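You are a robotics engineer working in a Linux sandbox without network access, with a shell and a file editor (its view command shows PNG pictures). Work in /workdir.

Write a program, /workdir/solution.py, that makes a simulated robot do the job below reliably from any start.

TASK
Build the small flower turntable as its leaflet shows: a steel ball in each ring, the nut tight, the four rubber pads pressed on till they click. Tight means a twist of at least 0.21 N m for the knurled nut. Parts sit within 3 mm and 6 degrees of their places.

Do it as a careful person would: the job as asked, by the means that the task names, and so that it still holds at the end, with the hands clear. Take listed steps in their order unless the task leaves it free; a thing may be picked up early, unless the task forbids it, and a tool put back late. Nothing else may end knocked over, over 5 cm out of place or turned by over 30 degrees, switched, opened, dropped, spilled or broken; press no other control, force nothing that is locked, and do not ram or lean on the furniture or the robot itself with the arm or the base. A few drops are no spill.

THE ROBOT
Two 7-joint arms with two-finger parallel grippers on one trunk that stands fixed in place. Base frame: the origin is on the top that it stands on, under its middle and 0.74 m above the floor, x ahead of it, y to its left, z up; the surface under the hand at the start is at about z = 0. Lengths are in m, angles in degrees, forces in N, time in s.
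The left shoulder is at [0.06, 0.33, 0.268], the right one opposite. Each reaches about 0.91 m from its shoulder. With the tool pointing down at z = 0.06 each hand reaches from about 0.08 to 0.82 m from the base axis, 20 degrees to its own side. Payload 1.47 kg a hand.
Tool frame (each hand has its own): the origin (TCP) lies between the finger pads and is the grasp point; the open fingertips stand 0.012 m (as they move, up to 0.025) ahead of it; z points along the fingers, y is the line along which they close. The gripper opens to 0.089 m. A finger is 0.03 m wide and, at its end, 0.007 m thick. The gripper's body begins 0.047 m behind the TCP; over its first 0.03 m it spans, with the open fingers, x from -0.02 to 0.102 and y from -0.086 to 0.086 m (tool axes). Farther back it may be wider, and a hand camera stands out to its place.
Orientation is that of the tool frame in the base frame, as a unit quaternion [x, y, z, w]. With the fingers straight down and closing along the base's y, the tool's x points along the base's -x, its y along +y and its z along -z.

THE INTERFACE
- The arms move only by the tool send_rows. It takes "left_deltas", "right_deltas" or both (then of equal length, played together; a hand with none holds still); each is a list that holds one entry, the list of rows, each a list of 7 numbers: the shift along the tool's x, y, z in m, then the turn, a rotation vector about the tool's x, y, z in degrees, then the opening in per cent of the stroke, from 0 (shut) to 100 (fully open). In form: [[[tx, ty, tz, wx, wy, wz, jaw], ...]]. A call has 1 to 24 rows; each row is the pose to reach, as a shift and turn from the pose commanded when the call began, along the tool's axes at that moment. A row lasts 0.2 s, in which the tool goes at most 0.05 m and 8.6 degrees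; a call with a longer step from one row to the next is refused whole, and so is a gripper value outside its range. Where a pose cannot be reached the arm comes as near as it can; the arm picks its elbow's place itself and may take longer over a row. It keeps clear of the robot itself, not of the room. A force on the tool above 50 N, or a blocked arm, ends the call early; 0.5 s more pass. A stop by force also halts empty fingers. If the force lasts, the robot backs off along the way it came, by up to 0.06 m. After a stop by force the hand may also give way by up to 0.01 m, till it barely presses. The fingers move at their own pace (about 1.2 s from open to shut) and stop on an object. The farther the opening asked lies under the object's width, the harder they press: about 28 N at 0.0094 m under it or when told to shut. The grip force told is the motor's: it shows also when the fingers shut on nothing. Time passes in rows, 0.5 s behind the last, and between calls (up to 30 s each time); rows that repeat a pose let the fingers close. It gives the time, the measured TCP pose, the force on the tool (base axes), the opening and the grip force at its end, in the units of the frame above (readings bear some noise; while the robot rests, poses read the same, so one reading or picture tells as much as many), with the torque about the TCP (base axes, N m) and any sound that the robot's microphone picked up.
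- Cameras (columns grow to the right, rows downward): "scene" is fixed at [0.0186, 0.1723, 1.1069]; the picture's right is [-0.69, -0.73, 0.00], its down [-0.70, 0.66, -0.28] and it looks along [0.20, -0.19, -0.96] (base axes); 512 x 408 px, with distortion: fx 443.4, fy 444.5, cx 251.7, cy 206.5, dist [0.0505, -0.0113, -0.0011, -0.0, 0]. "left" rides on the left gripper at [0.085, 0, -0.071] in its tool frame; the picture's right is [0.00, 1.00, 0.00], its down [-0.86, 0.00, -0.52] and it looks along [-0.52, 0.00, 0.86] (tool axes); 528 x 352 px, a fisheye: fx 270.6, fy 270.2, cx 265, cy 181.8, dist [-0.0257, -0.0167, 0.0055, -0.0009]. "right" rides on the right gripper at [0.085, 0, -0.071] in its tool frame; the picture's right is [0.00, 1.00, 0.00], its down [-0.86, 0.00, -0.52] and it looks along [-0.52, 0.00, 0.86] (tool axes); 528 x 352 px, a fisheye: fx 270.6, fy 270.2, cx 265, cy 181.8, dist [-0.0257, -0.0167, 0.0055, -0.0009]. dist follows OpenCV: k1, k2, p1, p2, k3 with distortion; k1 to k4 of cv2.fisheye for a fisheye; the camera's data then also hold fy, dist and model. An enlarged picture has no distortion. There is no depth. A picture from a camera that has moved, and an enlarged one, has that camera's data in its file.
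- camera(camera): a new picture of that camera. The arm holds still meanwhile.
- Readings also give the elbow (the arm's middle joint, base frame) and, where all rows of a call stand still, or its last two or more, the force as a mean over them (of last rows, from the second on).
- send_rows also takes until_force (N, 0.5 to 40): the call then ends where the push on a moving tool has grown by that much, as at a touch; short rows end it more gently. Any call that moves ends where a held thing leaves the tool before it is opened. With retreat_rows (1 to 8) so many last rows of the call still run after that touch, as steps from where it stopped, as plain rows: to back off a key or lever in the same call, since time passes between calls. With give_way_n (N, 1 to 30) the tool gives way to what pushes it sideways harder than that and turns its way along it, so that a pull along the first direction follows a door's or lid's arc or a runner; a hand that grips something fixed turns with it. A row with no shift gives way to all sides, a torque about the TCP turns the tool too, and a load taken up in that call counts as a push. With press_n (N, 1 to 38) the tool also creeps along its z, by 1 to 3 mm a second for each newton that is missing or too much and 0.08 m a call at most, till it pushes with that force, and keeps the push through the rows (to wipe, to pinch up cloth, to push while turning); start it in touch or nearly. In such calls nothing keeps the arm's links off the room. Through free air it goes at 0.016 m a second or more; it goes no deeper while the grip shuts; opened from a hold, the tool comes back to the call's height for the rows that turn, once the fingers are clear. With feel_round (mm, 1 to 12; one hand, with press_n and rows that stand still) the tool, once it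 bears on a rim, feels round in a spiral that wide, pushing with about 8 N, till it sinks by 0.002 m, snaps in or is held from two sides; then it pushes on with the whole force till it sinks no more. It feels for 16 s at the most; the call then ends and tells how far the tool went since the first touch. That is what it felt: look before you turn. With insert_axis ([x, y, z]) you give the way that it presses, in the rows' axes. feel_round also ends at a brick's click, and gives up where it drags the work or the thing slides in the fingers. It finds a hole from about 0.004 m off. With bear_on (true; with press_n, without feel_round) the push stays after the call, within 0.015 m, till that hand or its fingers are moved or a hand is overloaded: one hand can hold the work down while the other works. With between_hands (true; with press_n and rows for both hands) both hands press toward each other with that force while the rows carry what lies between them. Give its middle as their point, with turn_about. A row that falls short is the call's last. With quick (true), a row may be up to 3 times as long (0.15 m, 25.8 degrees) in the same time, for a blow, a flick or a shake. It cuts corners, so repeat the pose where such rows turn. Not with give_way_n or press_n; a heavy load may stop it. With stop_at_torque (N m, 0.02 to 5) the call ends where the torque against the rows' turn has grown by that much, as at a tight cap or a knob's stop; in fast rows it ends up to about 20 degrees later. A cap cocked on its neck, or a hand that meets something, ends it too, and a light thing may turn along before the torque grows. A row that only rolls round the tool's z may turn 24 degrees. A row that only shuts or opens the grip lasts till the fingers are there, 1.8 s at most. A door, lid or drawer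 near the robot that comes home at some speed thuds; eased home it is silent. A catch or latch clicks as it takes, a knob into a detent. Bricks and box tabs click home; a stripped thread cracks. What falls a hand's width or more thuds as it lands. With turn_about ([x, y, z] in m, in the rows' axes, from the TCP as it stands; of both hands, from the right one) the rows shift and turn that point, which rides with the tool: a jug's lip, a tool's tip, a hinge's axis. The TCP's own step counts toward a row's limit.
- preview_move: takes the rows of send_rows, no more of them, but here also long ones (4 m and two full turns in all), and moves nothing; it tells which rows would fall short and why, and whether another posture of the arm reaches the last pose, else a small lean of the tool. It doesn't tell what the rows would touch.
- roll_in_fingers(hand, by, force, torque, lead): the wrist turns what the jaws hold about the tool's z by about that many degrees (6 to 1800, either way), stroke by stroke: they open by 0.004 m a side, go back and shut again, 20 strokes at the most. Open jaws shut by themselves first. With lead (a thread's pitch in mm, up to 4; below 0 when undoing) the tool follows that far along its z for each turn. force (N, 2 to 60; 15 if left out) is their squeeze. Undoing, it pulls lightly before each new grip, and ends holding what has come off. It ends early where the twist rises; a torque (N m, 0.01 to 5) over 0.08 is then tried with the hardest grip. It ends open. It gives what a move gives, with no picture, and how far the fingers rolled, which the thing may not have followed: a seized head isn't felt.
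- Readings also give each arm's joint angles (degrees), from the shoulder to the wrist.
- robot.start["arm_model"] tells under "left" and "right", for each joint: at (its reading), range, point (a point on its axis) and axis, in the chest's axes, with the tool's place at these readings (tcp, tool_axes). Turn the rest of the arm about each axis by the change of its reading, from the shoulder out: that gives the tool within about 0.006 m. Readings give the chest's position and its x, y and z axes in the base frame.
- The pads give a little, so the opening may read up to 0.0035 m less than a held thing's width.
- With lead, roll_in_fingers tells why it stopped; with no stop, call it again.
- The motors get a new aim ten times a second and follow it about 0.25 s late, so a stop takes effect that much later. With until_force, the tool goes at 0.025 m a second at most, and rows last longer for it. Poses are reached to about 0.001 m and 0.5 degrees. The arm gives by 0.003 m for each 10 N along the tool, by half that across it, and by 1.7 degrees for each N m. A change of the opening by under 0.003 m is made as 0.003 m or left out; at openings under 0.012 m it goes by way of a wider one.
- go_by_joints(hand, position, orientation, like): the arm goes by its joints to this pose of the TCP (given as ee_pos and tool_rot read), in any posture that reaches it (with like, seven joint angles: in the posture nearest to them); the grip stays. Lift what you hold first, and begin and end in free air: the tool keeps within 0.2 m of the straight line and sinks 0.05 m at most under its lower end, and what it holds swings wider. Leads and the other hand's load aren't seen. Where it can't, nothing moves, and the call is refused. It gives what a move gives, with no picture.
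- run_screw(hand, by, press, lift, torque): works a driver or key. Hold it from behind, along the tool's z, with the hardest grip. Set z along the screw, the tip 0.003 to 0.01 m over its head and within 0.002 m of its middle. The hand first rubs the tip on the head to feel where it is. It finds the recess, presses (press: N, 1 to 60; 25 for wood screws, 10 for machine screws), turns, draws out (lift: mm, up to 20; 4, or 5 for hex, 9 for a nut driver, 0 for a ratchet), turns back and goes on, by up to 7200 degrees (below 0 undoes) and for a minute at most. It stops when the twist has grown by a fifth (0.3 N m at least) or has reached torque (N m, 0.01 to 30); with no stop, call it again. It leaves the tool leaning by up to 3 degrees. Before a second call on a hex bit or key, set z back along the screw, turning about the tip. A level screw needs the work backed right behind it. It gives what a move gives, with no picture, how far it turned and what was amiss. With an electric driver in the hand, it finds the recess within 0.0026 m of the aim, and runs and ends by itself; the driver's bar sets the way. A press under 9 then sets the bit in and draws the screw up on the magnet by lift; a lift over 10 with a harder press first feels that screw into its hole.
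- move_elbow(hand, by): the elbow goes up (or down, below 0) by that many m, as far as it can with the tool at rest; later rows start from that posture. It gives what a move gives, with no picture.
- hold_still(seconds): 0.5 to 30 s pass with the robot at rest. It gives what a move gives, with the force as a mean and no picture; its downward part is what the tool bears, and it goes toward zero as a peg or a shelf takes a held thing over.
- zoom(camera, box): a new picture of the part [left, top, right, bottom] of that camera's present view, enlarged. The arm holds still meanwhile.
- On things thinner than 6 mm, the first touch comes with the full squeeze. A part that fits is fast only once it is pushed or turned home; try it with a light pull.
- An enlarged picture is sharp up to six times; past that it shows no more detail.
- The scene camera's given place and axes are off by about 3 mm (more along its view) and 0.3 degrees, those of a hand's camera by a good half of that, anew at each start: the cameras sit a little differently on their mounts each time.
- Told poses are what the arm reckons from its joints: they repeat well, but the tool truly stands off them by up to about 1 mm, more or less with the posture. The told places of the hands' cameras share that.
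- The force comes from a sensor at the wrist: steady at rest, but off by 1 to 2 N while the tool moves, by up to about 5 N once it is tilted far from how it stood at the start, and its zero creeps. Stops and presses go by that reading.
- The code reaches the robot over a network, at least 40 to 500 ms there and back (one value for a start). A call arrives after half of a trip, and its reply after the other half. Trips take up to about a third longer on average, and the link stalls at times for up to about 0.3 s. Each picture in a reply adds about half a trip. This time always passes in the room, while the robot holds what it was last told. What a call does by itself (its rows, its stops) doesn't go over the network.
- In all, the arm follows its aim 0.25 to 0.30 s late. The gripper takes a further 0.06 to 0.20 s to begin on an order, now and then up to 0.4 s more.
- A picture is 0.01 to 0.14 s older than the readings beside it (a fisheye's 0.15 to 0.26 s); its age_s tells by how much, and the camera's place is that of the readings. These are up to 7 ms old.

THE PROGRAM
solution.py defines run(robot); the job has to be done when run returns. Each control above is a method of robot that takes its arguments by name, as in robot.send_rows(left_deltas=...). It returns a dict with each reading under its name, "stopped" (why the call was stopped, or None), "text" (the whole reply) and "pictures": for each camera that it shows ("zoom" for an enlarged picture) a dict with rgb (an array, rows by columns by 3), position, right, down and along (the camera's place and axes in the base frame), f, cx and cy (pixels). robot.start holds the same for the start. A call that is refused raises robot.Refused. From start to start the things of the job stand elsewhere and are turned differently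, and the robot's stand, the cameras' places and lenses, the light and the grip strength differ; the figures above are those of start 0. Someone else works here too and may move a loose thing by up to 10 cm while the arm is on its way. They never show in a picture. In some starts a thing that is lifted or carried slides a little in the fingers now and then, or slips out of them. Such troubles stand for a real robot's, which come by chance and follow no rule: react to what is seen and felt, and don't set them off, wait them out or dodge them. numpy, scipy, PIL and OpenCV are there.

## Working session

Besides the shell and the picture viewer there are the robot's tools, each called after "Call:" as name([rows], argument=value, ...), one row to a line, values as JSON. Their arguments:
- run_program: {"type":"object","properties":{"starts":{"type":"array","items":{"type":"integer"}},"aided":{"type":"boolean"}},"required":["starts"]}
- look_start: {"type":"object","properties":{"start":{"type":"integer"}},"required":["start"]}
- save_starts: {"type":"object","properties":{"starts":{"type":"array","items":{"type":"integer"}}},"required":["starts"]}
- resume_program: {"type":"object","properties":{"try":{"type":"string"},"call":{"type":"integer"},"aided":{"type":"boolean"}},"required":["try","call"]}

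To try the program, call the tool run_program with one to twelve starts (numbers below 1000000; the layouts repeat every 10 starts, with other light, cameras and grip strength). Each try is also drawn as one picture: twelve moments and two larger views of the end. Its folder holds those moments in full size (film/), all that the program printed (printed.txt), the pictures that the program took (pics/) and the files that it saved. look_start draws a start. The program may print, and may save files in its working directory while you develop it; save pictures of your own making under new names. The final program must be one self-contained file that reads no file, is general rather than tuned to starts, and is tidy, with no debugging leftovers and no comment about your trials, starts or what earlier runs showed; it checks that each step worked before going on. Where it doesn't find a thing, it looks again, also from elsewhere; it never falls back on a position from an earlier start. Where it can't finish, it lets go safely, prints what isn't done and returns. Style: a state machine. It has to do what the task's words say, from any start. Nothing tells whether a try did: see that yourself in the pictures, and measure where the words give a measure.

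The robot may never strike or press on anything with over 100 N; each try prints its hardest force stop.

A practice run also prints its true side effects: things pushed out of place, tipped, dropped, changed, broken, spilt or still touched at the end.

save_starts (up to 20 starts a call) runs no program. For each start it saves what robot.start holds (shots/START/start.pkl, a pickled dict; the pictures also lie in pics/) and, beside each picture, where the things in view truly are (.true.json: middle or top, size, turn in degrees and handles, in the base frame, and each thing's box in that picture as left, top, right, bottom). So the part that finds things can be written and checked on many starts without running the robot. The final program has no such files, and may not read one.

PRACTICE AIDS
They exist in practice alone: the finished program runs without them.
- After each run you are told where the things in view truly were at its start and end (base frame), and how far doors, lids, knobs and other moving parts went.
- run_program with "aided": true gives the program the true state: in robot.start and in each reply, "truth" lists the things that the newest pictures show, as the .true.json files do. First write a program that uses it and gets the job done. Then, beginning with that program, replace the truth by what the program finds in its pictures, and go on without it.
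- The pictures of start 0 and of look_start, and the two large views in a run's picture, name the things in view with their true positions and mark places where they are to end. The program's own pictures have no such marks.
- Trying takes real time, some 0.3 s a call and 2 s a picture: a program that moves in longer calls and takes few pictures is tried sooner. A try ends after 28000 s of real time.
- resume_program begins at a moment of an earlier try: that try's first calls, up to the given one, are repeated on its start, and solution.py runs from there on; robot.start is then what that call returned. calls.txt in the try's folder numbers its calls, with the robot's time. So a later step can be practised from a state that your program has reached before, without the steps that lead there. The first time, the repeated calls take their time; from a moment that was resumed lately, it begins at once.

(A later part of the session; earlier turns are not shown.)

View /tmp/m.png

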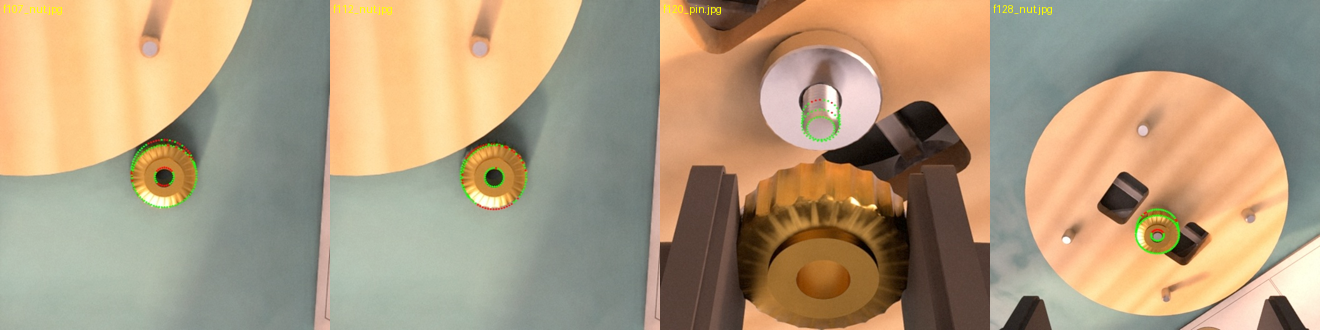

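```bash
cd /workdir; wc -l src/*.py; cat src/10_geometry.py src/20_shapes.py
```

```text
  106 src/10_geometry.py
  163 src/20_shapes.py
  212 src/30_vision.py
  130 src/40_terrain.py
  303 src/50_arm.py
  964 src/60_job.py
 1878 total
"""Builds the small flower turntable as its leaflet shows.

Order of work: bush, cage, eight balls, disc, washer, nut, four pads. Parts are found with the
hand cameras by fitting their outlines to enlarged pictures; heights are felt with the fingertips.
Lengths are in m, angles in degrees, forces in N.
"""
import heapq
import itertools
from contextlib import suppress
from dataclasses import dataclass, field, replace
from enum import Enum, auto
from functools import cached_property, lru_cache

import cv2
import numpy as np
from scipy.ndimage import gaussian_filter1d
from scipy.optimize import least_squares
from scipy.spatial.transform import Rotation

ORIGIN = np.zeros(3)
UP = np.array([0.0, 0.0, 1.0])
FINGERS_DOWN = np.diag([-1.0, 1.0, -1.0])


class Trouble(Exception):
    """One attempt at a step has gone wrong; the step may be tried again."""


# ---------------------------------------------------------------- geometry

def vec(*values):
    return np.array(values, float)


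def norm(v):
    return np.linalg.norm(v, axis=-1)


def unit(v):
    return v / np.maximum(norm(v), 1e-12)[..., None]


def turn(x=0.0, y=0.0, z=0.0):
    """The matrix of a rotation vector in degrees."""
    return cv2.Rodrigues(np.radians(vec(x, y, z)))[0]


def turn_vector(R):
    return Rotation.from_matrix(R).as_rotvec(degrees=True)


def bearing(v):
    return np.degrees(np.arctan2(v[1], v[0]))


def polar(radius, angle, z=0.0):
    return vec(radius * np.cos(np.radians(angle)), radius * np.sin(np.radians(angle)), z)


def wrap(angle, period=360.0):
    return (angle + period / 2) % period - period / 2


def swing(a, b):
    """The shortest rotation that takes the unit vector a to b."""
    axis = np.cross(a, b)
    if norm(axis) < 1e-9:
        return np.eye(3) if a @ b > 0 else turn(x=180)
    return turn(*unit(axis) * np.degrees(np.arctan2(norm(axis), a @ b)))


def tool_axes(yaw, lean=0.0):
    """Fingers down, camera towards the robot at yaw 0; a positive lean lowers the camera."""
    return turn(z=yaw) @ turn(y=-lean) @ FINGERS_DOWN


@dataclass
class Pose:
    p: np.ndarray
    R: np.ndarray = field(default_factory=lambda: np.eye(3))

    def __matmul__(self, other):
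        if isinstance(other, Pose):
            return Pose(self @ other.p, self.R @ other.R)
        return np.asarray(other) @ self.R.T + self.p

    def inv(self):
        return Pose(-self.p @ self.R, self.R.T)

    def shifted(self, shift):
        return Pose(self.p + shift, self.R)

    def at_height(self, z):
        return Pose(vec(*self.p[:2], z), self.R)

    @property
    def yaw(self):
        """The turn about the upright that is left when the tilt is taken out."""
        axis = self.R[:, 2]
        return bearing((swing(axis, UP if axis[2] > 0 else -UP) @ self.R)[:, 1]) - 90

    @property
    def tilt(self):
        return np.degrees(np.arccos(np.clip(self.R[2, 2], -1, 1)))


# ---------------------------------------------------------------- the parts' shapes

def ring_points(radius, z=0.0, count=None):
    count = count or int(np.clip(radius * 5000, 28, 120))
    angles = np.linspace(0, 2 * np.pi, count, endpoint=False)
    return np.c_[radius * np.cos(angles), radius * np.sin(angles), np.full(count, z)]


def circle(radius, z, at=(0, 0, 0), facing=UP):
    """A line on a flat face: its points, its directions there and the way the face looks."""
    points = ring_points(radius, z)
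    return points + at, unit(np.cross(UP, points)), facing


def line(a, b, facing=UP):
    a, b = vec(*a), vec(*b)
    count = int(np.clip(norm(b - a) / 0.002, 4, 30))
    points = np.linspace(a, b, 2 * count + 1)[1::2]
    return points, np.tile(unit(b - a), (count, 1)), facing


def rectangle(x0, x1, y0, y1, z, corner=0.0):
    return ([line((x0 + corner, y, z), (x1 - corner, y, z)) for y in (y0, y1)]
            + [line((x, y0 + corner, z), (x, y1 - corner, z)) for x in (x0, x1)])


def corners(low, high):
    return vec(*itertools.product(*zip(low, high)))


def turned_edges(profile, eye):
    """Outline and creases of a convex turned solid; profile lists (radius, z) from the foot up."""
    closed = vec((0, profile[0][1]), *profile, (0, profile[-1][1]))
    normals = unit(np.diff(closed, axis=0)[:, ::-1] * (1, -1))
    for i, (radius, z) in enumerate(profile):
        points = ring_points(radius, z)
        outwards = unit(points * (1, 1, 0))
        below, above = (((n[0] * outwards + n[1] * UP) * (eye - points)).sum(1) > 0 for n in normals[i:i + 2])
        shown = (below | above) if normals[i] @ normals[i + 1] < 0.8 else (below != above)
        yield points[shown], np.cross(UP, outwards)[shown]
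    for (r0, z0), (r1, z1), n in zip(profile, profile[1:], normals[1:]):
        cosine = (n[0] * r0 - n[1] * (eye[2] - z0)) / max(n[0] * norm(eye[:2]), 1e-9)
        if abs(cosine) < 1 and z1 - z0 > 0.003:
            for side in (-1, 1):
                angle = bearing(eye) + side * np.degrees(np.arccos(cosine))
                yield line(polar(r0, angle, z0), polar(r1, angle, z1))[:2]


def drum(radius, foot, top, chamfer=0.0):
    if not chamfer:
        return [(radius, foot), (radius, top)]
    return [(radius, foot), (radius, top - chamfer), (radius - chamfer, top)]


@dataclass(eq=False)
class Shape:
    """A thing as it stands: the origin is in the middle of its foot and z points up."""
    name: str
    colour: str
    radius: float
    height: float
    solids: list = field(default_factory=list)      # (profile, place of its axis)
    lines: list = field(default_factory=list)
    face: np.ndarray = None                         # points at which the colour shows
    period: float = 0.0                             # the turn after which it looks the same; 0 if round
    slabs: list = field(default_factory=list)       # corner points of further convex pieces

    def edges(self, eye):
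        """Points on the edges that show from eye, and the edges' directions there."""
        found = [(points + at, along) for profile, at in self.solids
                 for points, along in turned_edges(profile, eye - at)]
        found += [(points, along) for points, along, facing in self.lines if (eye - points[0]) @ facing > 0]
        return tuple(np.concatenate(column) for column in zip(*found))

    @property
    def small(self):
        return self.radius < 0.02

    @cached_property
    def pieces(self):
        """The corner points of each convex piece."""
        return self.slabs + [np.concatenate([ring_points(r, z, 32) for r, z in profile]) + at
                             for profile, at in self.solids]

    def points(self, pose):
        return pose @ np.concatenate(self.pieces)

    def middle(self, pose):
        return pose @ (UP * self.height / 2)

    def foot(self, pose):
        return self.points(pose)[:, 2].min()

    def resting(self, place, R):
        """The pose with the axes R in which the middle is over place and the lowest point level with it."""
        turned = Pose(ORIGIN, R)
        return turned.shifted(place - vec(*self.middle(turned)[:2], self.foot(turned)))


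class MirrorBall(Shape):
    """Besides its faint outline, a polished ball shows where the mirrored table ends."""

    def edges(self, eye):
        middle = UP * self.radius
        view = unit(eye - middle)
        outline = ring_points(1.0, count=40) @ swing(UP, view).T
        horizon = unit(view + unit(ring_points(1.0, -0.05, count=40)))
        loops = [middle + self.radius * loop for loop in (outline, horizon)]
        return np.concatenate(loops), unit(np.concatenate([np.roll(p, -1, 0) - np.roll(p, 1, 0) for p in loops]))


def sleeve(name, colour, radius, height, bore, chamfer=0.0):
    profile = drum(radius, chamfer, height, chamfer)
    if chamfer:
        profile.insert(0, (radius - chamfer, 0))
    bores = [circle(r, z, facing=facing) for r in {bore, bore + chamfer} for z, facing in ((height, UP), (0, -UP))]
    return Shape(name, colour, radius, height, [(profile, ORIGIN)], bores, ring_points((radius + bore) / 2, height, 12))


BASE_TOP, DISC_TOP, PEG_TOP, SPINDLE_TOP = 0.020, 0.048, 0.059, 0.069
SPOKE_TOP = 0.006
RINGS = [polar(0.060, 45 * i) for i in range(8)]
PEGS = [polar(0.066, 45 + 90 * i) for i in range(4)]
SLOTS = [vec(0, y, 0.012) for y in (-0.0305, 0.0305)]
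POCKETS = [vec(x, y, 0.011) for x in (-0.021, 0.021) for y in (-0.063, -0.021, 0.021, 0.063)]

BASE = Shape("base", "plain", 0.095, BASE_TOP,
             solids=[(drum(0.095, 0, BASE_TOP, 0.001), ORIGIN), (drum(0.004, BASE_TOP, SPINDLE_TOP, 0.001), ORIGIN)],
             lines=[circle(0.0479, BASE_TOP), circle(0.0721, BASE_TOP)],
             face=ring_points(0.060, BASE_TOP, 16))
CAGE = Shape("cage", "plain", 0.072, 0.009, period=45,
             solids=[(drum(0.017, 0, 0.009), ORIGIN)] + [(drum(0.012, 0, 0.009), at) for at in RINGS],
             slabs=[corners((0, -0.003, 0), (0.05, 0.003, SPOKE_TOP)) @ turn(z=45 * i).T for i in range(8)],
             lines=[circle(0.0095, 0.009)] + [circle(0.00875, 0.009, at) for at in RINGS]
             + [line(*vec((0.018, y, SPOKE_TOP), (0.047, y, SPOKE_TOP)) @ turn(z=45 * i).T)
                for i in range(8) for y in (-0.003, 0.003)],
             face=np.concatenate([ring_points(r, 0.009, 8) for r in (0.013, 0.025, 0.040)]))
DISC_FACE = Shape("disc", "wood", 0.095, 0.012, period=180,
                  solids=[(drum(0.095, 0, 0.012), ORIGIN)],
                  lines=rectangle(-0.018, 0.018, 0.018, 0.043, 0.012, 0.005)
                  + rectangle(-0.018, 0.018, -0.043, -0.018, 0.012, 0.005),
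                  face=ring_points(0.086, 0.012, 16))
DISC = replace(DISC_FACE, lines=DISC_FACE.lines + [circle(0.0095, 0.012)],
               solids=DISC_FACE.solids + [(drum(0.004, 0.012, 0.023, 0.0012), at) for at in PEGS])
TRAY = Shape("ball block", "wood", 0.090, 0.014, period=180,
             slabs=[corners((-0.040, -0.082, 0), (0.040, 0.082, 0.014))],
             lines=rectangle(-0.040, 0.040, -0.082, 0.082, 0.014),
             face=vec(*itertools.product((-0.034, 0, 0.034), (-0.075, -0.042, 0, 0.042, 0.075), (0.014,))))
BALL = MirrorBall("ball", "sparkling", 0.008, 0.016, face=ring_points(0.003, 0.014, 6),
                  solids=[([(0.001, 0), (0.008, 0.005), (0.008, 0.011), (0.001, 0.016)], ORIGIN)])
PAD = Shape("pad", "black", 0.012, 0.025,
            solids=[([(0.012, 0)] + [tuple(vec(0.008, 0.021) + polar(0.004, 22.5 * i)[:2]) for i in range(5)], ORIGIN)],
            lines=[circle(0.004, 0, facing=-UP)],
            face=ring_points(0.006, 0.025, 8))
BUSH = sleeve("bush", "brass", 0.009, 0.029, 0.00435, 0.0005)
WASHER = sleeve("washer", "plain", 0.014, 0.008, 0.0044, 0.0005)
NUT = Shape("nut", "brass", 0.0146, 0.012,
            solids=[(drum(0.0146, 0.002, 0.012), ORIGIN)],
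            slabs=[ring_points(0.009)],
            lines=[circle(0.0043, 0.012), circle(0.0043, 0, facing=-UP), circle(0.009, 0, facing=-UP)],
            face=ring_points(0.009, 0.012, 12))
```

```bash
cd /workdir; cat src/30_vision.py
```

```text
# ---------------------------------------------------------------- pictures

def ramp(value, zero, one):
    return np.clip((value - zero) / (one - zero), 0, 1)


def chroma(rgb):
    return np.log(rgb[..., ::2] + 4) - np.log(rgb[..., 1:2] + 4)


def colour_map(colour, rgb, table):
    """How well each pixel suits a colour, from 0 to 1; table is the table's chroma in that camera."""
    tint = chroma(rgb)
    warmth = tint[..., 0] - tint[..., 1]
    in_shade = np.clip(tint @ table / max(table @ table, 0.04), 1, 2)[..., None] * table
    like_table = ramp(norm(tint - in_shade) / max(norm(table), 0.2), 0.65, 0.35)
    if colour == "table":
        return like_table
    if colour == "brass":
        return ramp(warmth, 0.3, 0.7)
    if colour == "wood":
        return ramp(warmth, 0.0, 0.2)
    if colour == "sparkling":
        light = cv2.GaussianBlur(np.log(rgb.mean(-1) + 8), (0, 0), 1.0)
        (xx, xy), (_, yy) = (np.gradient(slope) for slope in np.gradient(light))
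        spots = (-(xx + yy) / 2 - np.hypot((xx - yy) / 2, xy)).clip(0)
        return ramp(np.sqrt(cv2.GaussianBlur(spots ** 2, (0, 0), 4.0)), 0.005, 0.015)
    if colour == "black":
        light = rgb.mean(-1)
        around = cv2.medianBlur(light.astype(np.uint8), min(2 * (min(light.shape) // 3) + 1, 71))
        return ramp((light + 4) / (around + 4.0), 0.8, 0.55)
    return ramp(warmth, 0.55, 0.35) * (1 - like_table)


class Picture:
    """A hand camera's picture. Boxes (pose, low corner, high corner) in hides block its view."""

    def __init__(self, data, mount=Pose(ORIGIN), hides=(), table=None):
        self.rgb = data["rgb"].astype(np.float32)
        axes = np.array([data["right"], data["down"], data["along"]]).T
        self.camera = Pose(vec(*data["position"]), Rotation.from_matrix(axes).as_matrix()) @ mount
        self.focus = vec(data["f"], data.get("fy", data["f"]))
        self.centre = vec(data["cx"], data["cy"])
        self.fisheye = data["dist"] if data.get("model") == "fisheye" else None
        self.size = vec(*self.rgb.shape[1::-1])
        self.hides = list(hides)
        self.table = table

    def project(self, points, camera=None):
        local = (camera or self.camera).inv() @ points
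        flat = local[..., :2] / np.maximum(local[..., 2:], 1e-3)
        if self.fisheye is not None:
            off_axis = np.arctan(norm(flat))
            flat = unit(flat) * (off_axis * np.polyval([*self.fisheye[::-1], 1], off_axis ** 2))[..., None]
        return self.centre + self.focus * flat

    def pixels_per_metre(self, point):
        return self.focus[0] / norm(point - self.camera.p)

    def sees(self, points):
        pixels = self.project(points)
        seen = ((pixels > 3) & (pixels < self.size - 4)).all(-1)
        for pose, low, high in self.hides:
            eye = pose.inv() @ self.camera.p
            rays = pose.inv() @ points - eye + 1e-12
            a, b = (low - eye) / rays, (high - eye) / rays
            enters, leaves = np.minimum(a, b).max(-1), np.maximum(a, b).min(-1)
            seen &= (enters > leaves) | (enters > 1) | (leaves < 0)
        return seen

    def sample(self, pixels, blur=0.0):
        rgb = cv2.GaussianBlur(self.rgb, (0, 0), blur) if blur > 0.5 else self.rgb
        return cv2.remap(rgb, pixels.astype(np.float32), None, cv2.INTER_LINEAR, borderMode=cv2.BORDER_REPLICATE)

    def top_view(self, xs, ys, z):
        """The level z as seen from above (x down the rows, y along them), and where it is seen."""
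        points = np.stack(np.meshgrid(xs, ys, z, indexing="ij"), -1)[:, :, 0]
        shrink = (xs[1] - xs[0]) * self.pixels_per_metre(points.mean((0, 1)))
        return self.sample(self.project(points), 0.35 * shrink), self.sees(points)

    def find_edges(self, shape, pose, window):
        """Pairs the shape's edges with the picture's, looking up to window metres to each side."""
        points, along = shape.edges(pose.inv() @ self.camera.p)
        seen = self.sees(pose @ points)
        points, along = points[seen], along[seen]
        pixels = self.project(pose @ points)
        along = unit(self.project(pose @ (points + 1e-4 * along)) - pixels)
        across = along[:, ::-1] * (1, -1)
        if not len(points):
            return points, pixels, across, np.zeros(0, bool)
        scale = self.pixels_per_metre(pose.p)
        window = max(1.5, window * scale)
        steps = np.arange(-int(2 * window) - 8, int(2 * window) + 9) / 2
        normal = pixels[:, None] + steps[:, None] * across[:, None]
        spread = np.linspace(-1, 1, 5) * np.clip(0.0006 * scale, 1, 4)
        strips = [self.sample(normal + k * along[:, None]) for k in spread]
        slope = 2 * norm(gaussian_filter1d(np.mean(strips, 0), 1.6, axis=1, order=1))
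        peak = (slope >= np.roll(slope, 1, 1)) & (slope > np.roll(slope, -1, 1)) & (abs(steps) <= window)
        best = np.argmax(peak * np.sqrt(slope) * np.exp(-(steps / window) ** 2), 1).clip(1, len(steps) - 2)
        before, top, after = (slope[np.arange(len(best)), best + k] for k in (-1, 0, 1))
        offset = steps[best] + np.clip(0.25 * (before - after) / np.minimum(before - 2 * top + after, -1e-6), -0.5, 0.5)
        return points, pixels + offset[:, None] * across, across, peak.any(1) & (top > self.faintest_edge)

    @cached_property
    def faintest_edge(self):
        smooth = cv2.GaussianBlur(self.rgb, (0, 0), 1.0)
        return 1.0 + 3.0 * np.quantile(norm(np.diff(smooth[::4], axis=1)), 0.4)


@dataclass
class Fit:
    pose: Pose
    score: float                # the share of the shape's edges that the pictures bear out
    mount: Pose = None          # the correction of the camera's place, where that was fitted too


LEVEL = vec(0.01, 0.01, 0.0007, 0, 0, 10)       # how far a fit may shift (m) and turn (degrees) a thing
ANY_WAY = vec(0.01, 0.01, 0.005, 10, 10, 10)


def fit(shape, pose, pictures, freedom=LEVEL, window=0.002, mount_freedom=np.zeros(6)):
    """Moves the shape from pose till its edges lie on those of the pictures."""
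    sigma = np.r_[freedom, mount_freedom]
    free = sigma > 0
    middle = shape.middle(pose)

    def unpack(x):
        v = np.zeros(12)
        v[free] = x * sigma[free]
        R = turn(*v[3:6])
        if not shape.period:
            R = swing(pose.R[:, 2], R @ pose.R[:, 2])
        return Pose(middle + v[:3] + R @ (pose.p - middle), R @ pose.R), Pose(v[6:9], turn(*v[9:]))

    def pair_up(x, window):
        placed, mount = unpack(x)
        as_seen = [picture.camera @ mount.inv() @ picture.camera.inv() @ placed for picture in pictures]
        return [(picture, *picture.find_edges(shape, seen, window)) for picture, seen in zip(pictures, as_seen)]

    def misses(x, pairs):
        placed, mount = unpack(x)
        offsets = [((picture.project(placed @ points, picture.camera @ mount) - pixels) * across).sum(1)[found]
                   for picture, points, pixels, across, found in pairs]
        return np.concatenate(offsets)

    def cost(x, pairs, tolerance):
        relative = misses(x, pairs) / tolerance
        weight = np.sqrt(60 * len(pictures) / max(len(relative), 60))
        return np.r_[weight * np.sign(relative) * np.sqrt(np.log1p(relative ** 2)), x]

    x = np.zeros(free.sum())
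    scale = pictures[0].pixels_per_metre(middle)
    for width in np.geomspace(max(window, 0.0005), 0.0005, 5):
        x = least_squares(cost, x, args=(pair_up(x, width), max(0.4, width * scale / 4)), max_nfev=12).x
    pairs = pair_up(x, 0.0005)
    shown = sum(len(pair[1]) for pair in pairs)
    placed, mount = unpack(x)
    return Fit(placed, (abs(misses(x, pairs)) < max(0.9, 0.0004 * scale)).sum() / max(shown, 30), mount)


def edge_maps(rgb):
    """For eight directions across an edge: how clearly such an edge runs at or beside each pixel."""
    smooth = cv2.GaussianBlur(np.log(rgb + 12), (0, 0), 0.7)
    dx, dy = np.gradient(smooth, axis=(0, 1))
    slopes = [norm(dx * np.cos(a) + dy * np.sin(a)) for a in np.arange(8) * np.pi / 8]
    floor = 0.02 + 2 * np.median(slopes[0])
    clear = [(slopes[k] - slopes[k - 4]).clip(0) / (slopes[k] + floor) for k in range(8)]
    return [cv2.GaussianBlur(c.astype(np.float32), (0, 0), 0.6) for c in clear]


def match(shape, poses, pictures, reach, cell, count=1):
    """Slides the shape, in each of the poses, by up to reach (in x, in y) over the pictures' top views.

    Returns the best count places as fits, scored by edges and colour.
    """
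    centre = shape.middle(poses[0])
    level = centre[2] + abs(poses[0].R[2, 2]) * shape.height / 2
    slide = np.ceil(np.broadcast_to(reach, 2) / cell).astype(int)
    border = int((shape.radius + 1.3 * shape.height) / cell) + 2
    xs, ys = (centre[k] + cell * np.arange(-slide[k] - border, slide[k] + border + 1) for k in (0, 1))
    close_up = np.max(reach) < 0.04
    sums = np.zeros((len(poses), 2, 2, *(2 * slide + 1)), np.float32)
    for picture in pictures:
        rgb, seen = picture.top_view(xs, ys, level)
        seen = seen.astype(np.float32)
        maps = [m * seen for m in edge_maps(rgb) + [colour_map(shape.colour, rgb, picture.table).astype(np.float32)]]
        eye = picture.camera.p if close_up else centre + 2 * UP

        def cells(points):
            return (eye + (points - eye) * (level - eye[2]) / (points[:, 2:] - eye[2]) - centre)[:, :2] / cell + border

        for pose, total in zip(poses, sums):
            points, along = shape.edges(pose.inv() @ eye)
            points, along = (column[::len(points) // 130 + 1] for column in (points, along))
            along = cells(pose @ (points + 1e-4 * along)) - cells(pose @ points)
            directions = np.round(bearing(along.T) / 22.5 + 4).astype(int) % 8
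            for cue, spots, layers in ((0, points, directions), (1, shape.face, itertools.repeat(8))):
                for (i, j), layer in zip(np.round(cells(pose @ spots)).astype(int).clip(0, 2 * border), layers):
                    window = np.s_[i:i + 2 * slide[0] + 1, j:j + 2 * slide[1] + 1]
                    total[cue, 0] += maps[layer][window] / len(spots)
                    total[cue, 1] += seen[window] / len(spots)
    edge, colour = np.moveaxis(sums[:, :, 0] / np.maximum(sums[:, :, 1], 0.6), 1, 0)
    scores = edge * (1 - (0.3 if close_up else 0.75) * (1 - colour))
    which, score = scores.argmax(0), scores.max(0)
    fits = []
    for _ in range(count):
        i, j = np.unravel_index(score.argmax(), score.shape)
        fits.append(Fit(poses[which[i, j]].shifted(vec(i - slide[0], j - slide[1], 0) * cell), float(score[i, j])))
        cv2.circle(score, (int(j), int(i)), 4 if close_up else int(1.5 * shape.radius / cell), 0, -1)
    return fits
```

```bash
cd /workdir; sed -n 1,480p src/60_job.py
```

```text
# ---------------------------------------------------------------- telling parts in pictures

FLAT = vec(0.01, 0.01, 0.0002, 0, 0, 10)
GOOD_FIT = 0.55
SURE_FIT = {BALL: 0.5, PAD: 0.74}
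BALL_GLINT = 0.28


def leaning(pose):
    return 3 < pose.tilt < 45


def lying(pose):
    return 45 <= pose.tilt < 135


def better(found, other, lead):
    return other if other.score > found.score + lead else found


def variants(shape, pose, span=360, step=3.0):
    """The pose turned on the spot through span degrees, or till the shape looks the same again."""
    period, axis, step = (180, UP, 11.0) if lying(pose) else (shape.period, pose.R[:, 2], step)
    span, middle = min(span, period), shape.middle(pose)
    turns = [turn(*axis * angle) for angle in np.arange(-span / 2, span / 2 + 0.1, step)]
    return [Pose(middle + R @ (pose.p - middle), R @ pose.R) for R in turns]


def resting_ways(shape, place, yaws):
    """The poses in which the shape may have come to rest at the place: upright, or fallen over towards the yaws."""
    return [Pose(place)] + [shape.resting(place, turn(z=yaw) @ turn(y=90)) for yaw in yaws]


def locate(shape, pose, picture, reach, span=360, freedom=LEVEL):
    """Finds the shape within reach of pose."""
    cell = 0.0007 if shape.small else 0.002
    best = Fit(pose, 0.0)
    for rough in match(shape, variants(shape, pose, span), [picture], reach, cell, 3) + [best]:
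        found = fit(shape, rough.pose, [picture], freedom, max(0.002, 1.5 * cell))
        if found.score > best.score and (shape is not BALL or glint(picture, found.pose) > BALL_GLINT):
            best = found
        if best.score > 0.7:
            break
    return best


def locate_leaning(shape, place, picture):
    """Finds a flat part that has one edge on the ground near the place and leans on something."""
    reach, cell = (0.008, 0.0007) if shape.small else (0.024, 0.002)
    fits = []
    for tilt in (14, 28):
        ways = [shape.resting(place, turn(*polar(tilt, angle))) for angle in range(0, 360, 30)]
        poses = [pose for way in ways for pose in variants(shape, way, step=5.0)]
        fits += [fit(shape, rough.pose, [picture], ANY_WAY, reach / 3)
                 for rough in match(shape, poses, [picture], reach, cell, 2)]
    return max(fits, key=lambda found: found.score)


def identify(shape, pose, picture, reach):
    """Locates a loose thing, which may lean or have fallen over, with either end up or ahead."""
    def merit(found):       # the outline suits both ends, so a fit counts for more where the underside's lines show too
        return found.score + 0.12 * ((found.pose.inv() @ picture.camera.p)[2] < 0)

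    def either_end(found):
        if shape is not PAD and not (shape is NUT and lying(found.pose)):
            return found
        flipped = Pose(2 * shape.middle(found.pose) - found.pose.p, found.pose.R @ turn(y=180))
        return max(found, fit(shape, flipped, [picture], window=0.001), key=merit)

    def or_fallen(found, lead):
        for way in resting_ways(shape, place, (0, 45, 90, 135)):
            found = better(found, either_end(locate(shape, way, picture, reach, 44)), lead)
        return found

    place = vec(*shape.middle(pose)[:2], shape.foot(pose))
    found = either_end(locate(shape, pose, picture, reach, 24))
    if shape in (BUSH, PAD) and found.score < 0.85:
        found = or_fallen(found, 0.03)
    if shape is not BALL and found.score < 0.8:
        found = better(found, fit(shape, found.pose, [picture], ANY_WAY, min(0.008, shape.radius / 4)), 0.15)
    if shape in (CAGE, DISC, WASHER, NUT) and found.score < 0.7:
        found = better(found, locate_leaning(shape, place if shape.small else place * (1, 1, 0), picture), 0.1)
    if shape in (WASHER, NUT) and found.score < 0.6:
        found = or_fallen(found, 0.1)
    if found.pose.tilt < 3:
        found.pose.R = turn(z=found.pose.yaw)
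    rise = shape.foot(found.pose) - shape.foot(pose)
    sight = found.pose.p - picture.camera.p if leaning(found.pose) or abs(rise) > 0.002 else UP
    if shape.small or abs(rise) < 0.003 and not (leaning(pose) or leaning(found.pose)):
        found.pose.p -= sight * rise / sight[2]
    return found


def glint(picture, pose):
    """How far bright spots stand out within the outline of a ball at this pose: a polished ball mirrors the lamps."""
    middle = BALL.middle(pose)
    steps = 0.0005 * np.arange(-20, 21)
    grid = np.stack(np.meshgrid(steps, steps, 0.0), -1)[:, :, 0]
    pixels = picture.project(middle + grid @ swing(UP, unit(picture.camera.p - middle)).T)
    light = np.log(picture.sample(pixels, 0.0003 * picture.pixels_per_metre(middle)).mean(-1) + 8)
    spots = cv2.morphologyEx(light, cv2.MORPH_TOPHAT, cv2.getStructuringElement(cv2.MORPH_ELLIPSE, (13, 13)))
    return np.quantile(spots[norm(grid) < 0.005], 0.97)


def held_at(shape, expected, picture):
    """The pose of a part that hangs upright in the fingers; it may have slid down in them."""
    found = fit(shape, expected, [picture], vec(0.002, 0.002, 0.0003, 0.5, 0.5, 2))
    if found.score < 0.75:
        for slide in (0.002, 0.004, 0.006, 0.008):
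            other = fit(shape, expected.shifted(-UP * slide), [picture], vec(0.0005, 0.0005, 0.002, 0.5, 0.5, 2))
            found = other if other.score > max(found.score + 0.1, 0.6) else found
    if found.score < 0.4 or norm((found.pose.p - expected.p)[:2]) > 0.003:
        raise Trouble(f"the {shape.name} has shifted in the fingers")
    return found.pose


def sits_at(shape, pose, picture, doubt=False):
    """Whether the part is seen at this pose; the nut may be high on its thread.

    In doubt, a ball is also located, since it may be perched on the rim of its ring.
    """
    if shape is BALL:
        if glint(picture, pose) <= BALL_GLINT:
            return False
        return not doubt or norm(locate(BALL, pose, picture, 0.014).pose.p - pose.p) <= 0.005
    window, tolerance = (0.0015, 0.003) if shape.small else (0.003, 0.004)
    for lift in np.arange(0, 0.013 if shape is NUT else 0.001, 0.003):
        found = fit(shape, pose.shifted(UP * lift), [picture], vec(0.001, 0.001, 0.0005, 0, 0, 2), window)
        if found.score > (0.62 if shape is NUT else 0.5) and norm(found.pose.p - pose.p - UP * lift) < tolerance:
            return True
    return False


# ---------------------------------------------------------------- the job

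@dataclass(eq=False)
class Thing:
    shape: Shape
    pose: Pose
    holder: "Thing" = None                          # the block, for a ball in one of its pockets


@dataclass
class Handling:
    count: int
    width: float        # between the fingers
    play: float         # how much wider the fingers open round it
    tip: float          # the fingertips' height over its foot
    rim: float          # its foot's height where it meets the spindle, bush, ring or peg
    seat: float         # its foot's height when it is home


PARTS = {
    BUSH: Handling(1, 0.018, 0.014, 0.012, SPINDLE_TOP, BASE_TOP),
    CAGE: Handling(1, 0.034, 0.008, SPOKE_TOP, 0.049, BASE_TOP),
    BALL: Handling(8, 0.016, 0.012, 0.0036, 0.029, BASE_TOP),
    DISC: Handling(1, 0.036, 0.016, 0.002, 0.049, 0.036),
    WASHER: Handling(1, 0.028, 0.012, 0.001, SPINDLE_TOP, 0.049),
    NUT: Handling(1, 0.030, 0.012, 0.001, SPINDLE_TOP, 0.057),
    PAD: Handling(4, 0.024, 0.012, 0.008, PEG_TOP, DISC_TOP),
}


@dataclass
class Sliding:
    holds: np.ndarray   # where the fingertips may take the thing
    width: float        # between the fingers there
    play: float
    needs: list         # the points of it that the hands have to get at
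    space: float        # how far these should be from posts and walls
    limit: float        # how far it may be slid in all


SLIDING = {
    BASE: Sliding(vec((0, 0, 0.051)), 0.008, 0.036, [ORIGIN], 0.14, 0.12),
    CAGE: Sliding(RINGS + UP * 0.003, 0.024, 0.010, [ORIGIN], 0.11, 0.12),
    DISC: Sliding(PEGS + UP * 0.014, 0.008, 0.020, [ORIGIN], 0.11, 0.12),
    TRAY: Sliding(vec((0, -0.07, 0.004), (0, 0.07, 0.004)), 0.080, 0.009, POCKETS, 0.05, 0.04),
}
PIN_TIP = Shape("pin", "plain", 0.004, 0.0, solids=[([(0.004, -0.005), (0.004, -0.0011), (0.0029, 0)], ORIGIN)])
THREAD_START = 0.064
THREAD_PITCH_MM = 1.25
TIGHTENING_TORQUE = 0.3
HOVER = 0.06
TIPPED_BACK = tool_axes(0, -56)
MOST_TRIES = 10
MOST_STEPS = 120


def tilt_tipped_back(shape, held_axes):
    """The tilt that is left to a held part when the hand tips back as far as it can."""
    tilt = Pose(ORIGIN, TIPPED_BACK @ held_axes).tilt
    return min(tilt, 180 - tilt) if shape in (BUSH, WASHER) else tilt       # these two stand on either end


class State(Enum):
    SURVEY = auto()
    CALIBRATE = auto()
    INSPECT = auto()
    SEARCH = auto()
    APPROACH = auto()
    PICK = auto()
    SLIDE = auto()
    NUDGE = auto()
    MOUNT = auto()
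    TIGHTEN = auto()
    PRESS = auto()
    SET_DOWN = auto()
    RECOVER = auto()
    FINISHED = auto()


class Job:
    def __init__(self, robot):
        self.arms = [Arm(robot, "right"), Arm(robot, "left")]
        self.arm = None                             # the one at work; the other is parked
        self.room = Room()
        self.base = None
        self.levels = {}                            # the table's height there, as each arm reckons it
        self.turns = {CAGE: 0.0, DISC: 0.0}
        self.loose = []
        self.mounted = {shape: set() for shape in PARTS}
        self.nut_tight = False
        self.clicked = set()                        # the pegs whose pads are pressed home
        self.kind = BUSH                            # the kind of part being worked on
        self.part, self.grip = None, None
        self.tried = []                             # the grips tried so far: shape, its place, tool axes
        self.last_seen = {}                         # by shape: where one that has gone missing was last
        self.slid = dict.fromkeys(SLIDING, 0.0)
        self.best = 0                               # the most parts that have been on so far
        self.tries, self.steps = 0, 0               # mishaps and states gone through since then

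    # ---- what is known

    @property
    def centre(self):
        return self.base.pose.p

    def seat(self, shape, index=0):
        offset = ORIGIN
        if shape is BALL:
            offset = turn(z=self.turns[CAGE]) @ RINGS[index]
        if shape is PAD:
            offset = turn(z=self.turns[DISC]) @ PEGS[index]
        return Pose(self.centre + offset + UP * PARTS[shape].seat, turn(z=self.turns.get(shape, 0)))

    def top(self):
        """The shape by which the turntable is known from above, and its pose."""
        return (DISC_FACE, self.seat(DISC)) if self.mounted[DISC] else (BASE, self.base.pose)

    def slots(self):
        return [self.seat(DISC) @ slot for slot in SLOTS if self.mounted[DISC]]

    def stack(self):
        return [Thing(shape, self.seat(shape, index)) for shape in PARTS for index in self.mounted[shape]]

    def terrain(self, without=None):
        things = [self.base] + self.stack() * (without is not self.base) + self.loose
        return Terrain([thing for thing in things if not without or without not in (thing, thing.holder)], self.room)

    def relocate(self, thing, pose):
        change = pose @ thing.pose.inv()
        for other in self.loose + [self.base]:
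            if thing in (other, other.holder):
                other.pose = change @ other.pose

    def forget(self, thing):
        self.loose = [other for other in self.loose if thing not in (other, other.holder)]

    def lose(self, thing):
        self.forget(thing)
        self.last_seen[thing.shape] = thing.pose.p

    def add(self, shape, pose):
        thing = Thing(shape, pose)
        self.loose.append(thing)
        if shape is TRAY and len(self.mounted[BALL]) < len(RINGS):
            self.loose += [Thing(BALL, pose @ Pose(pocket), thing) for pocket in POCKETS]

    def grips_tried(self, thing):
        return [R for shape, place, R in self.tried if shape is thing.shape and norm(place - thing.pose.p) < 0.02]

    def space(self, thing, shift=ORIGIN):
        """By how much the thing has more room for the arms than it needs."""
        how = SLIDING[thing.shape]
        points = thing.pose.at_height(0.22) @ how.needs + shift
        return self.room.leeway(points, *(arm.other_shoulder for arm in self.arms)) - how.space

    def may_slide(self, thing):
        shape = thing.shape
        return shape in SLIDING and self.space(thing) < 0 and self.slid[shape] < SLIDING[shape].limit - 0.01

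    def disc_astray(self):
        """Whether the disc is due but isn't known to lie clear of the turntable, which it may then hide."""
        return self.kind is DISC and not self.mounted[DISC] and not any(
            thing.shape is DISC and norm((thing.pose.p - self.centre)[:2]) > BASE.radius + DISC.radius - 0.005
            for thing in self.loose)

    def undone(self):
        left = [f"{shape.name} ({how.count - len(self.mounted[shape])} to go)"
                for shape, how in PARTS.items() if len(self.mounted[shape]) < how.count]
        if not self.nut_tight:
            left.append("tightening the nut")
        if len(self.clicked) < len(PEGS):
            left.append("pressing the pads home")
        return left

    # ---- getting about

    def withdraw(self, arm):
        """Takes the hand up into the free air before the robot, where it may go by joints."""
        if arm.pose.p[2] < 0.32:
            point = vec(0.33, -0.22 * arm.joints.sense, 0.40)
            spin = np.clip(arm.joints.spin(arm.pose), -160, 160)
            try:
                arm.travel(Pose(point, tool_axes(arm.joints.azimuth(point) - 180 - spin)), self.terrain())
            except Trouble:
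                arm.rise(0.34 - arm.pose.p[2])

    def park(self, arm):
        self.withdraw(arm)
        arm.jump(Pose(vec(0.30, -0.33 * arm.joints.sense, 0.52), tool_axes(-90 * arm.joints.sense)))

    def take(self, arm):
        if self.arm not in (None, arm):
            self.park(self.arm)
        self.arm = arm

    def go(self, pose):
        self.arm.travel(pose, self.terrain())

    def cheapest(self, options, opening, terrain, give=0.0, also=HOVER):
        """Of options (price, arm, pose, ...), the cheapest that has room and is in reach, also so much higher."""
        def rolling(arm, pose):
            spin = arm.joints.spin(pose)
            return 2 * ramp(abs(spin), 140, 170) + abs(spin - arm.joints.spin(arm.pose)) / 200

        queue = sorted((price + rolling(arm, pose), False, index)
                       for index, (price, arm, pose, *_) in enumerate(options))
        while queue and queue[0][0] < np.inf:
            price, whole, index = heapq.heappop(queue)
            arm, pose = options[index][1:3]
            if not whole:
                heapq.heappush(queue, (price + terrain.crowding(pose, opening, arm.other_shoulder, give), True, index))
            elif arm.joints.reaches(pose) and arm.joints.reaches(pose.shifted(UP * also)):
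                return options[index][1:]
        raise Trouble("there is no room or reach for the hand")

    def detour(self, arm, point):
        """A price for using this arm at this point."""
        return 3 * (arm is not self.arm) + 60 * max(0.0, arm.joints.sense * point[1] - 0.06)

    def hover(self, point, arms, lean=0.0, anchor=ORIGIN, also=0.0):
        """Brings the anchor, a point in the tool frame, to the point, with any of the arms and any yaw."""
        turned = [tool_axes(yaw, lean) for yaw in range(0, 360, 15)]
        options = [(self.detour(arm, point), arm, Pose(point - R @ anchor, R)) for arm in arms for R in turned]
        arm, pose = self.cheapest(options, STROKE, self.terrain(), also=also)
        self.take(arm)
        self.go(pose)

    # ---- looking for things

    def overlook(self, spot):
        """Brings a camera high over the spot, or as near to that as there is room."""
        options = []
        for arm, x, y in itertools.product(self.arms, np.arange(0.2, 0.51, 0.03), np.arange(-0.15, 0.4, 0.03)):
            eye, R = vec(x, -y * arm.joints.sense, 0.44), tool_axes(-90 * arm.joints.sense, -12)
            aside = (eye - spot)[:2] - (0, 0.03 * arm.joints.sense)
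            options.append((100 * norm(aside) + 3 * (arm is not self.arm), arm, Pose(eye - R @ CAMERA.p, R)))
        arm, pose = self.cheapest(options, STROKE, self.terrain(), also=0.0)
        self.take(arm)
        self.withdraw(arm)
        arm.jump(pose)
        if arm.opening < STROKE:
            arm.set_fingers(STROKE)

    def sweep(self, shape, near, levels):
        """Looks for the shape from above, first round near and then all over the table."""
        grid = [vec(x, y, 0) for x in (0.08, 0.3, 0.52) for y in np.linspace(*self.room.walls, 11)[1::2]]
        for spot in [vec(*near[:2], 0)] + sorted(grid, key=lambda spot: norm(spot - near)):
            with suppress(Trouble):
                self.overlook(spot + polar(0.05 * bool(self.tries > 1), 40 * self.tries))
                if pose := self.pick_out(shape, spot, levels):
                    return pose
        self.tries += 2
        raise Trouble(f"the {shape.name} is nowhere to be seen")

    def pick_out(self, shape, spot, levels):
        """The pose of one more thing of this shape that rests near the spot on one of the levels, if there is one."""
        picture = self.arm.look(spot, 0.15 + shape.radius)
        terrain, walls = self.terrain(), Terrain([], self.room)
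        taken = [(thing.shape.middle(thing.pose), thing.shape.radius)
                 for thing in self.loose + self.stack() if thing.shape.small]
        taken.append((self.centre + UP * SPINDLE_TOP, 0.008))
        if shape is PAD:
            taken += [(slot, 0.02) for slot in self.slots()]        # a dark slot looks like a lying pad

        def is_free(middle, level):
            sight = unit(middle - picture.camera.p)
            return (all(norm(np.cross(sight, other - middle)) > radius + 0.002 for other, radius in taken)
                    and abs(np.median(terrain.under(middle + ring_points(0.7 * shape.radius))) - level) < 0.005
                    and walls.under(middle) < 0.005 and self.room.leeway(middle[None]) > 0)

        def examine(pose):
            return identify(shape, pose, self.arm.look(shape.middle(pose), shape.radius + 0.02), 0.006)

        cell = 0.0007 if shape is BALL else 0.0012 if shape.small else 0.003
        count, fallen = 25 if shape.small else 2, [0] if shape in (BUSH, PAD) else []
        guesses = [(guess, level) for level in levels for way in resting_ways(shape, spot + UP * level, fallen)
                   for guess in match(shape, variants(shape, way, step=5.0), [picture], 0.15, cell, count)]
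        sure, doubtful = SURE_FIT.get(shape, 0.62), []
        for guess, level in sorted(guesses, key=lambda entry: -entry[0].score):
            middle = shape.middle(guess.pose)
            if guess.score > 0.2 and (not shape.small or is_free(middle, level)):
                found = examine(guess.pose)
                if found.score > sure:
                    return found.pose
                if found.score > sure - 0.15:
                    doubtful.append(found)
                taken.append((middle, 0.002))
        for found in sorted(doubtful, key=lambda found: -found.score)[:2]:
            self.hover(shape.middle(found.pose) + UP * 0.1, [self.arm])
            found = examine(found.pose)
            if found.score > sure:
                return found.pose
        return None

    def find_turntable(self):
        shape, pose = self.top()
        self.centre[:2] = self.sweep(shape, self.centre, [pose.p[2]]).p[:2]
        raise Trouble("the turntable has been moved")

    def look_at(self, thing):
        """Corrects a thing's place by a close picture, or forgets the thing if it has gone."""
        shape, pose = self.top() if thing is self.base else (thing.shape, thing.pose)
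        picture = self.arm.look(shape.middle(pose), shape.radius + 0.018)
        found = identify(shape, pose, picture, 0.014)
        if found.score < (0.45 if thing is self.base else GOOD_FIT):
            if thing is self.base:
                self.find_turntable()
            print(f"The {shape.name} isn't where it was; looking for it.")
            self.lose(thing)
            self.tries += 1
            return False
        self.relocate(thing, Pose(thing.pose.p + found.pose.p - pose.p) if thing is self.base else found.pose)
        for ball in [other for other in self.loose if other.holder is thing]:
            if picture.sees(BALL.points(ball.pose)).all() and not sits_at(BALL, ball.pose, picture):
                self.loose.remove(ball)
        return True

    def line_up(self, thing, grip):
        """Goes over a grip and looks at the thing. Returns the corrected grip, or None if much has changed."""
        before = thing.pose
        self.tried.append((thing.shape, before.p.copy(), grip.R))
        self.go(grip.shifted(UP * HOVER))
        if not self.look_at(thing.holder or thing) or thing not in self.loose + [self.base]:
            return None
        change = thing.pose @ before.inv()
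        if norm(change @ grip.p - grip.p) > 0.008 or norm(turn_vector(change.R)) > 6:
            self.tried.pop()
            return None
        return change @ grip

    # ---- states

    def survey(self):
        """Looks over the table from high up and maps the parts and the room."""
        self.take(None)
        for arm in sorted(self.arms, key=lambda arm: arm.joints.outreach(arm.angles), reverse=self.tries % 2):
            arm.set_fingers(STROKE)
            arm.tuck(0.42)
            self.park(arm)
        pictures = []
        for arm in self.arms:
            own = []
            for y, lean in ((0.0, -12), (0.17, -10), (0.32, -8)):
                R = tool_axes(-90 * arm.joints.sense, lean)
                arm.jump(Pose(vec(0.32 + 0.02 * (self.tries % 3), -y * arm.joints.sense, 0.44) - R @ CAMERA.p, R))
                own.append(arm.overview())
            arm.table = table_chroma(own)
```

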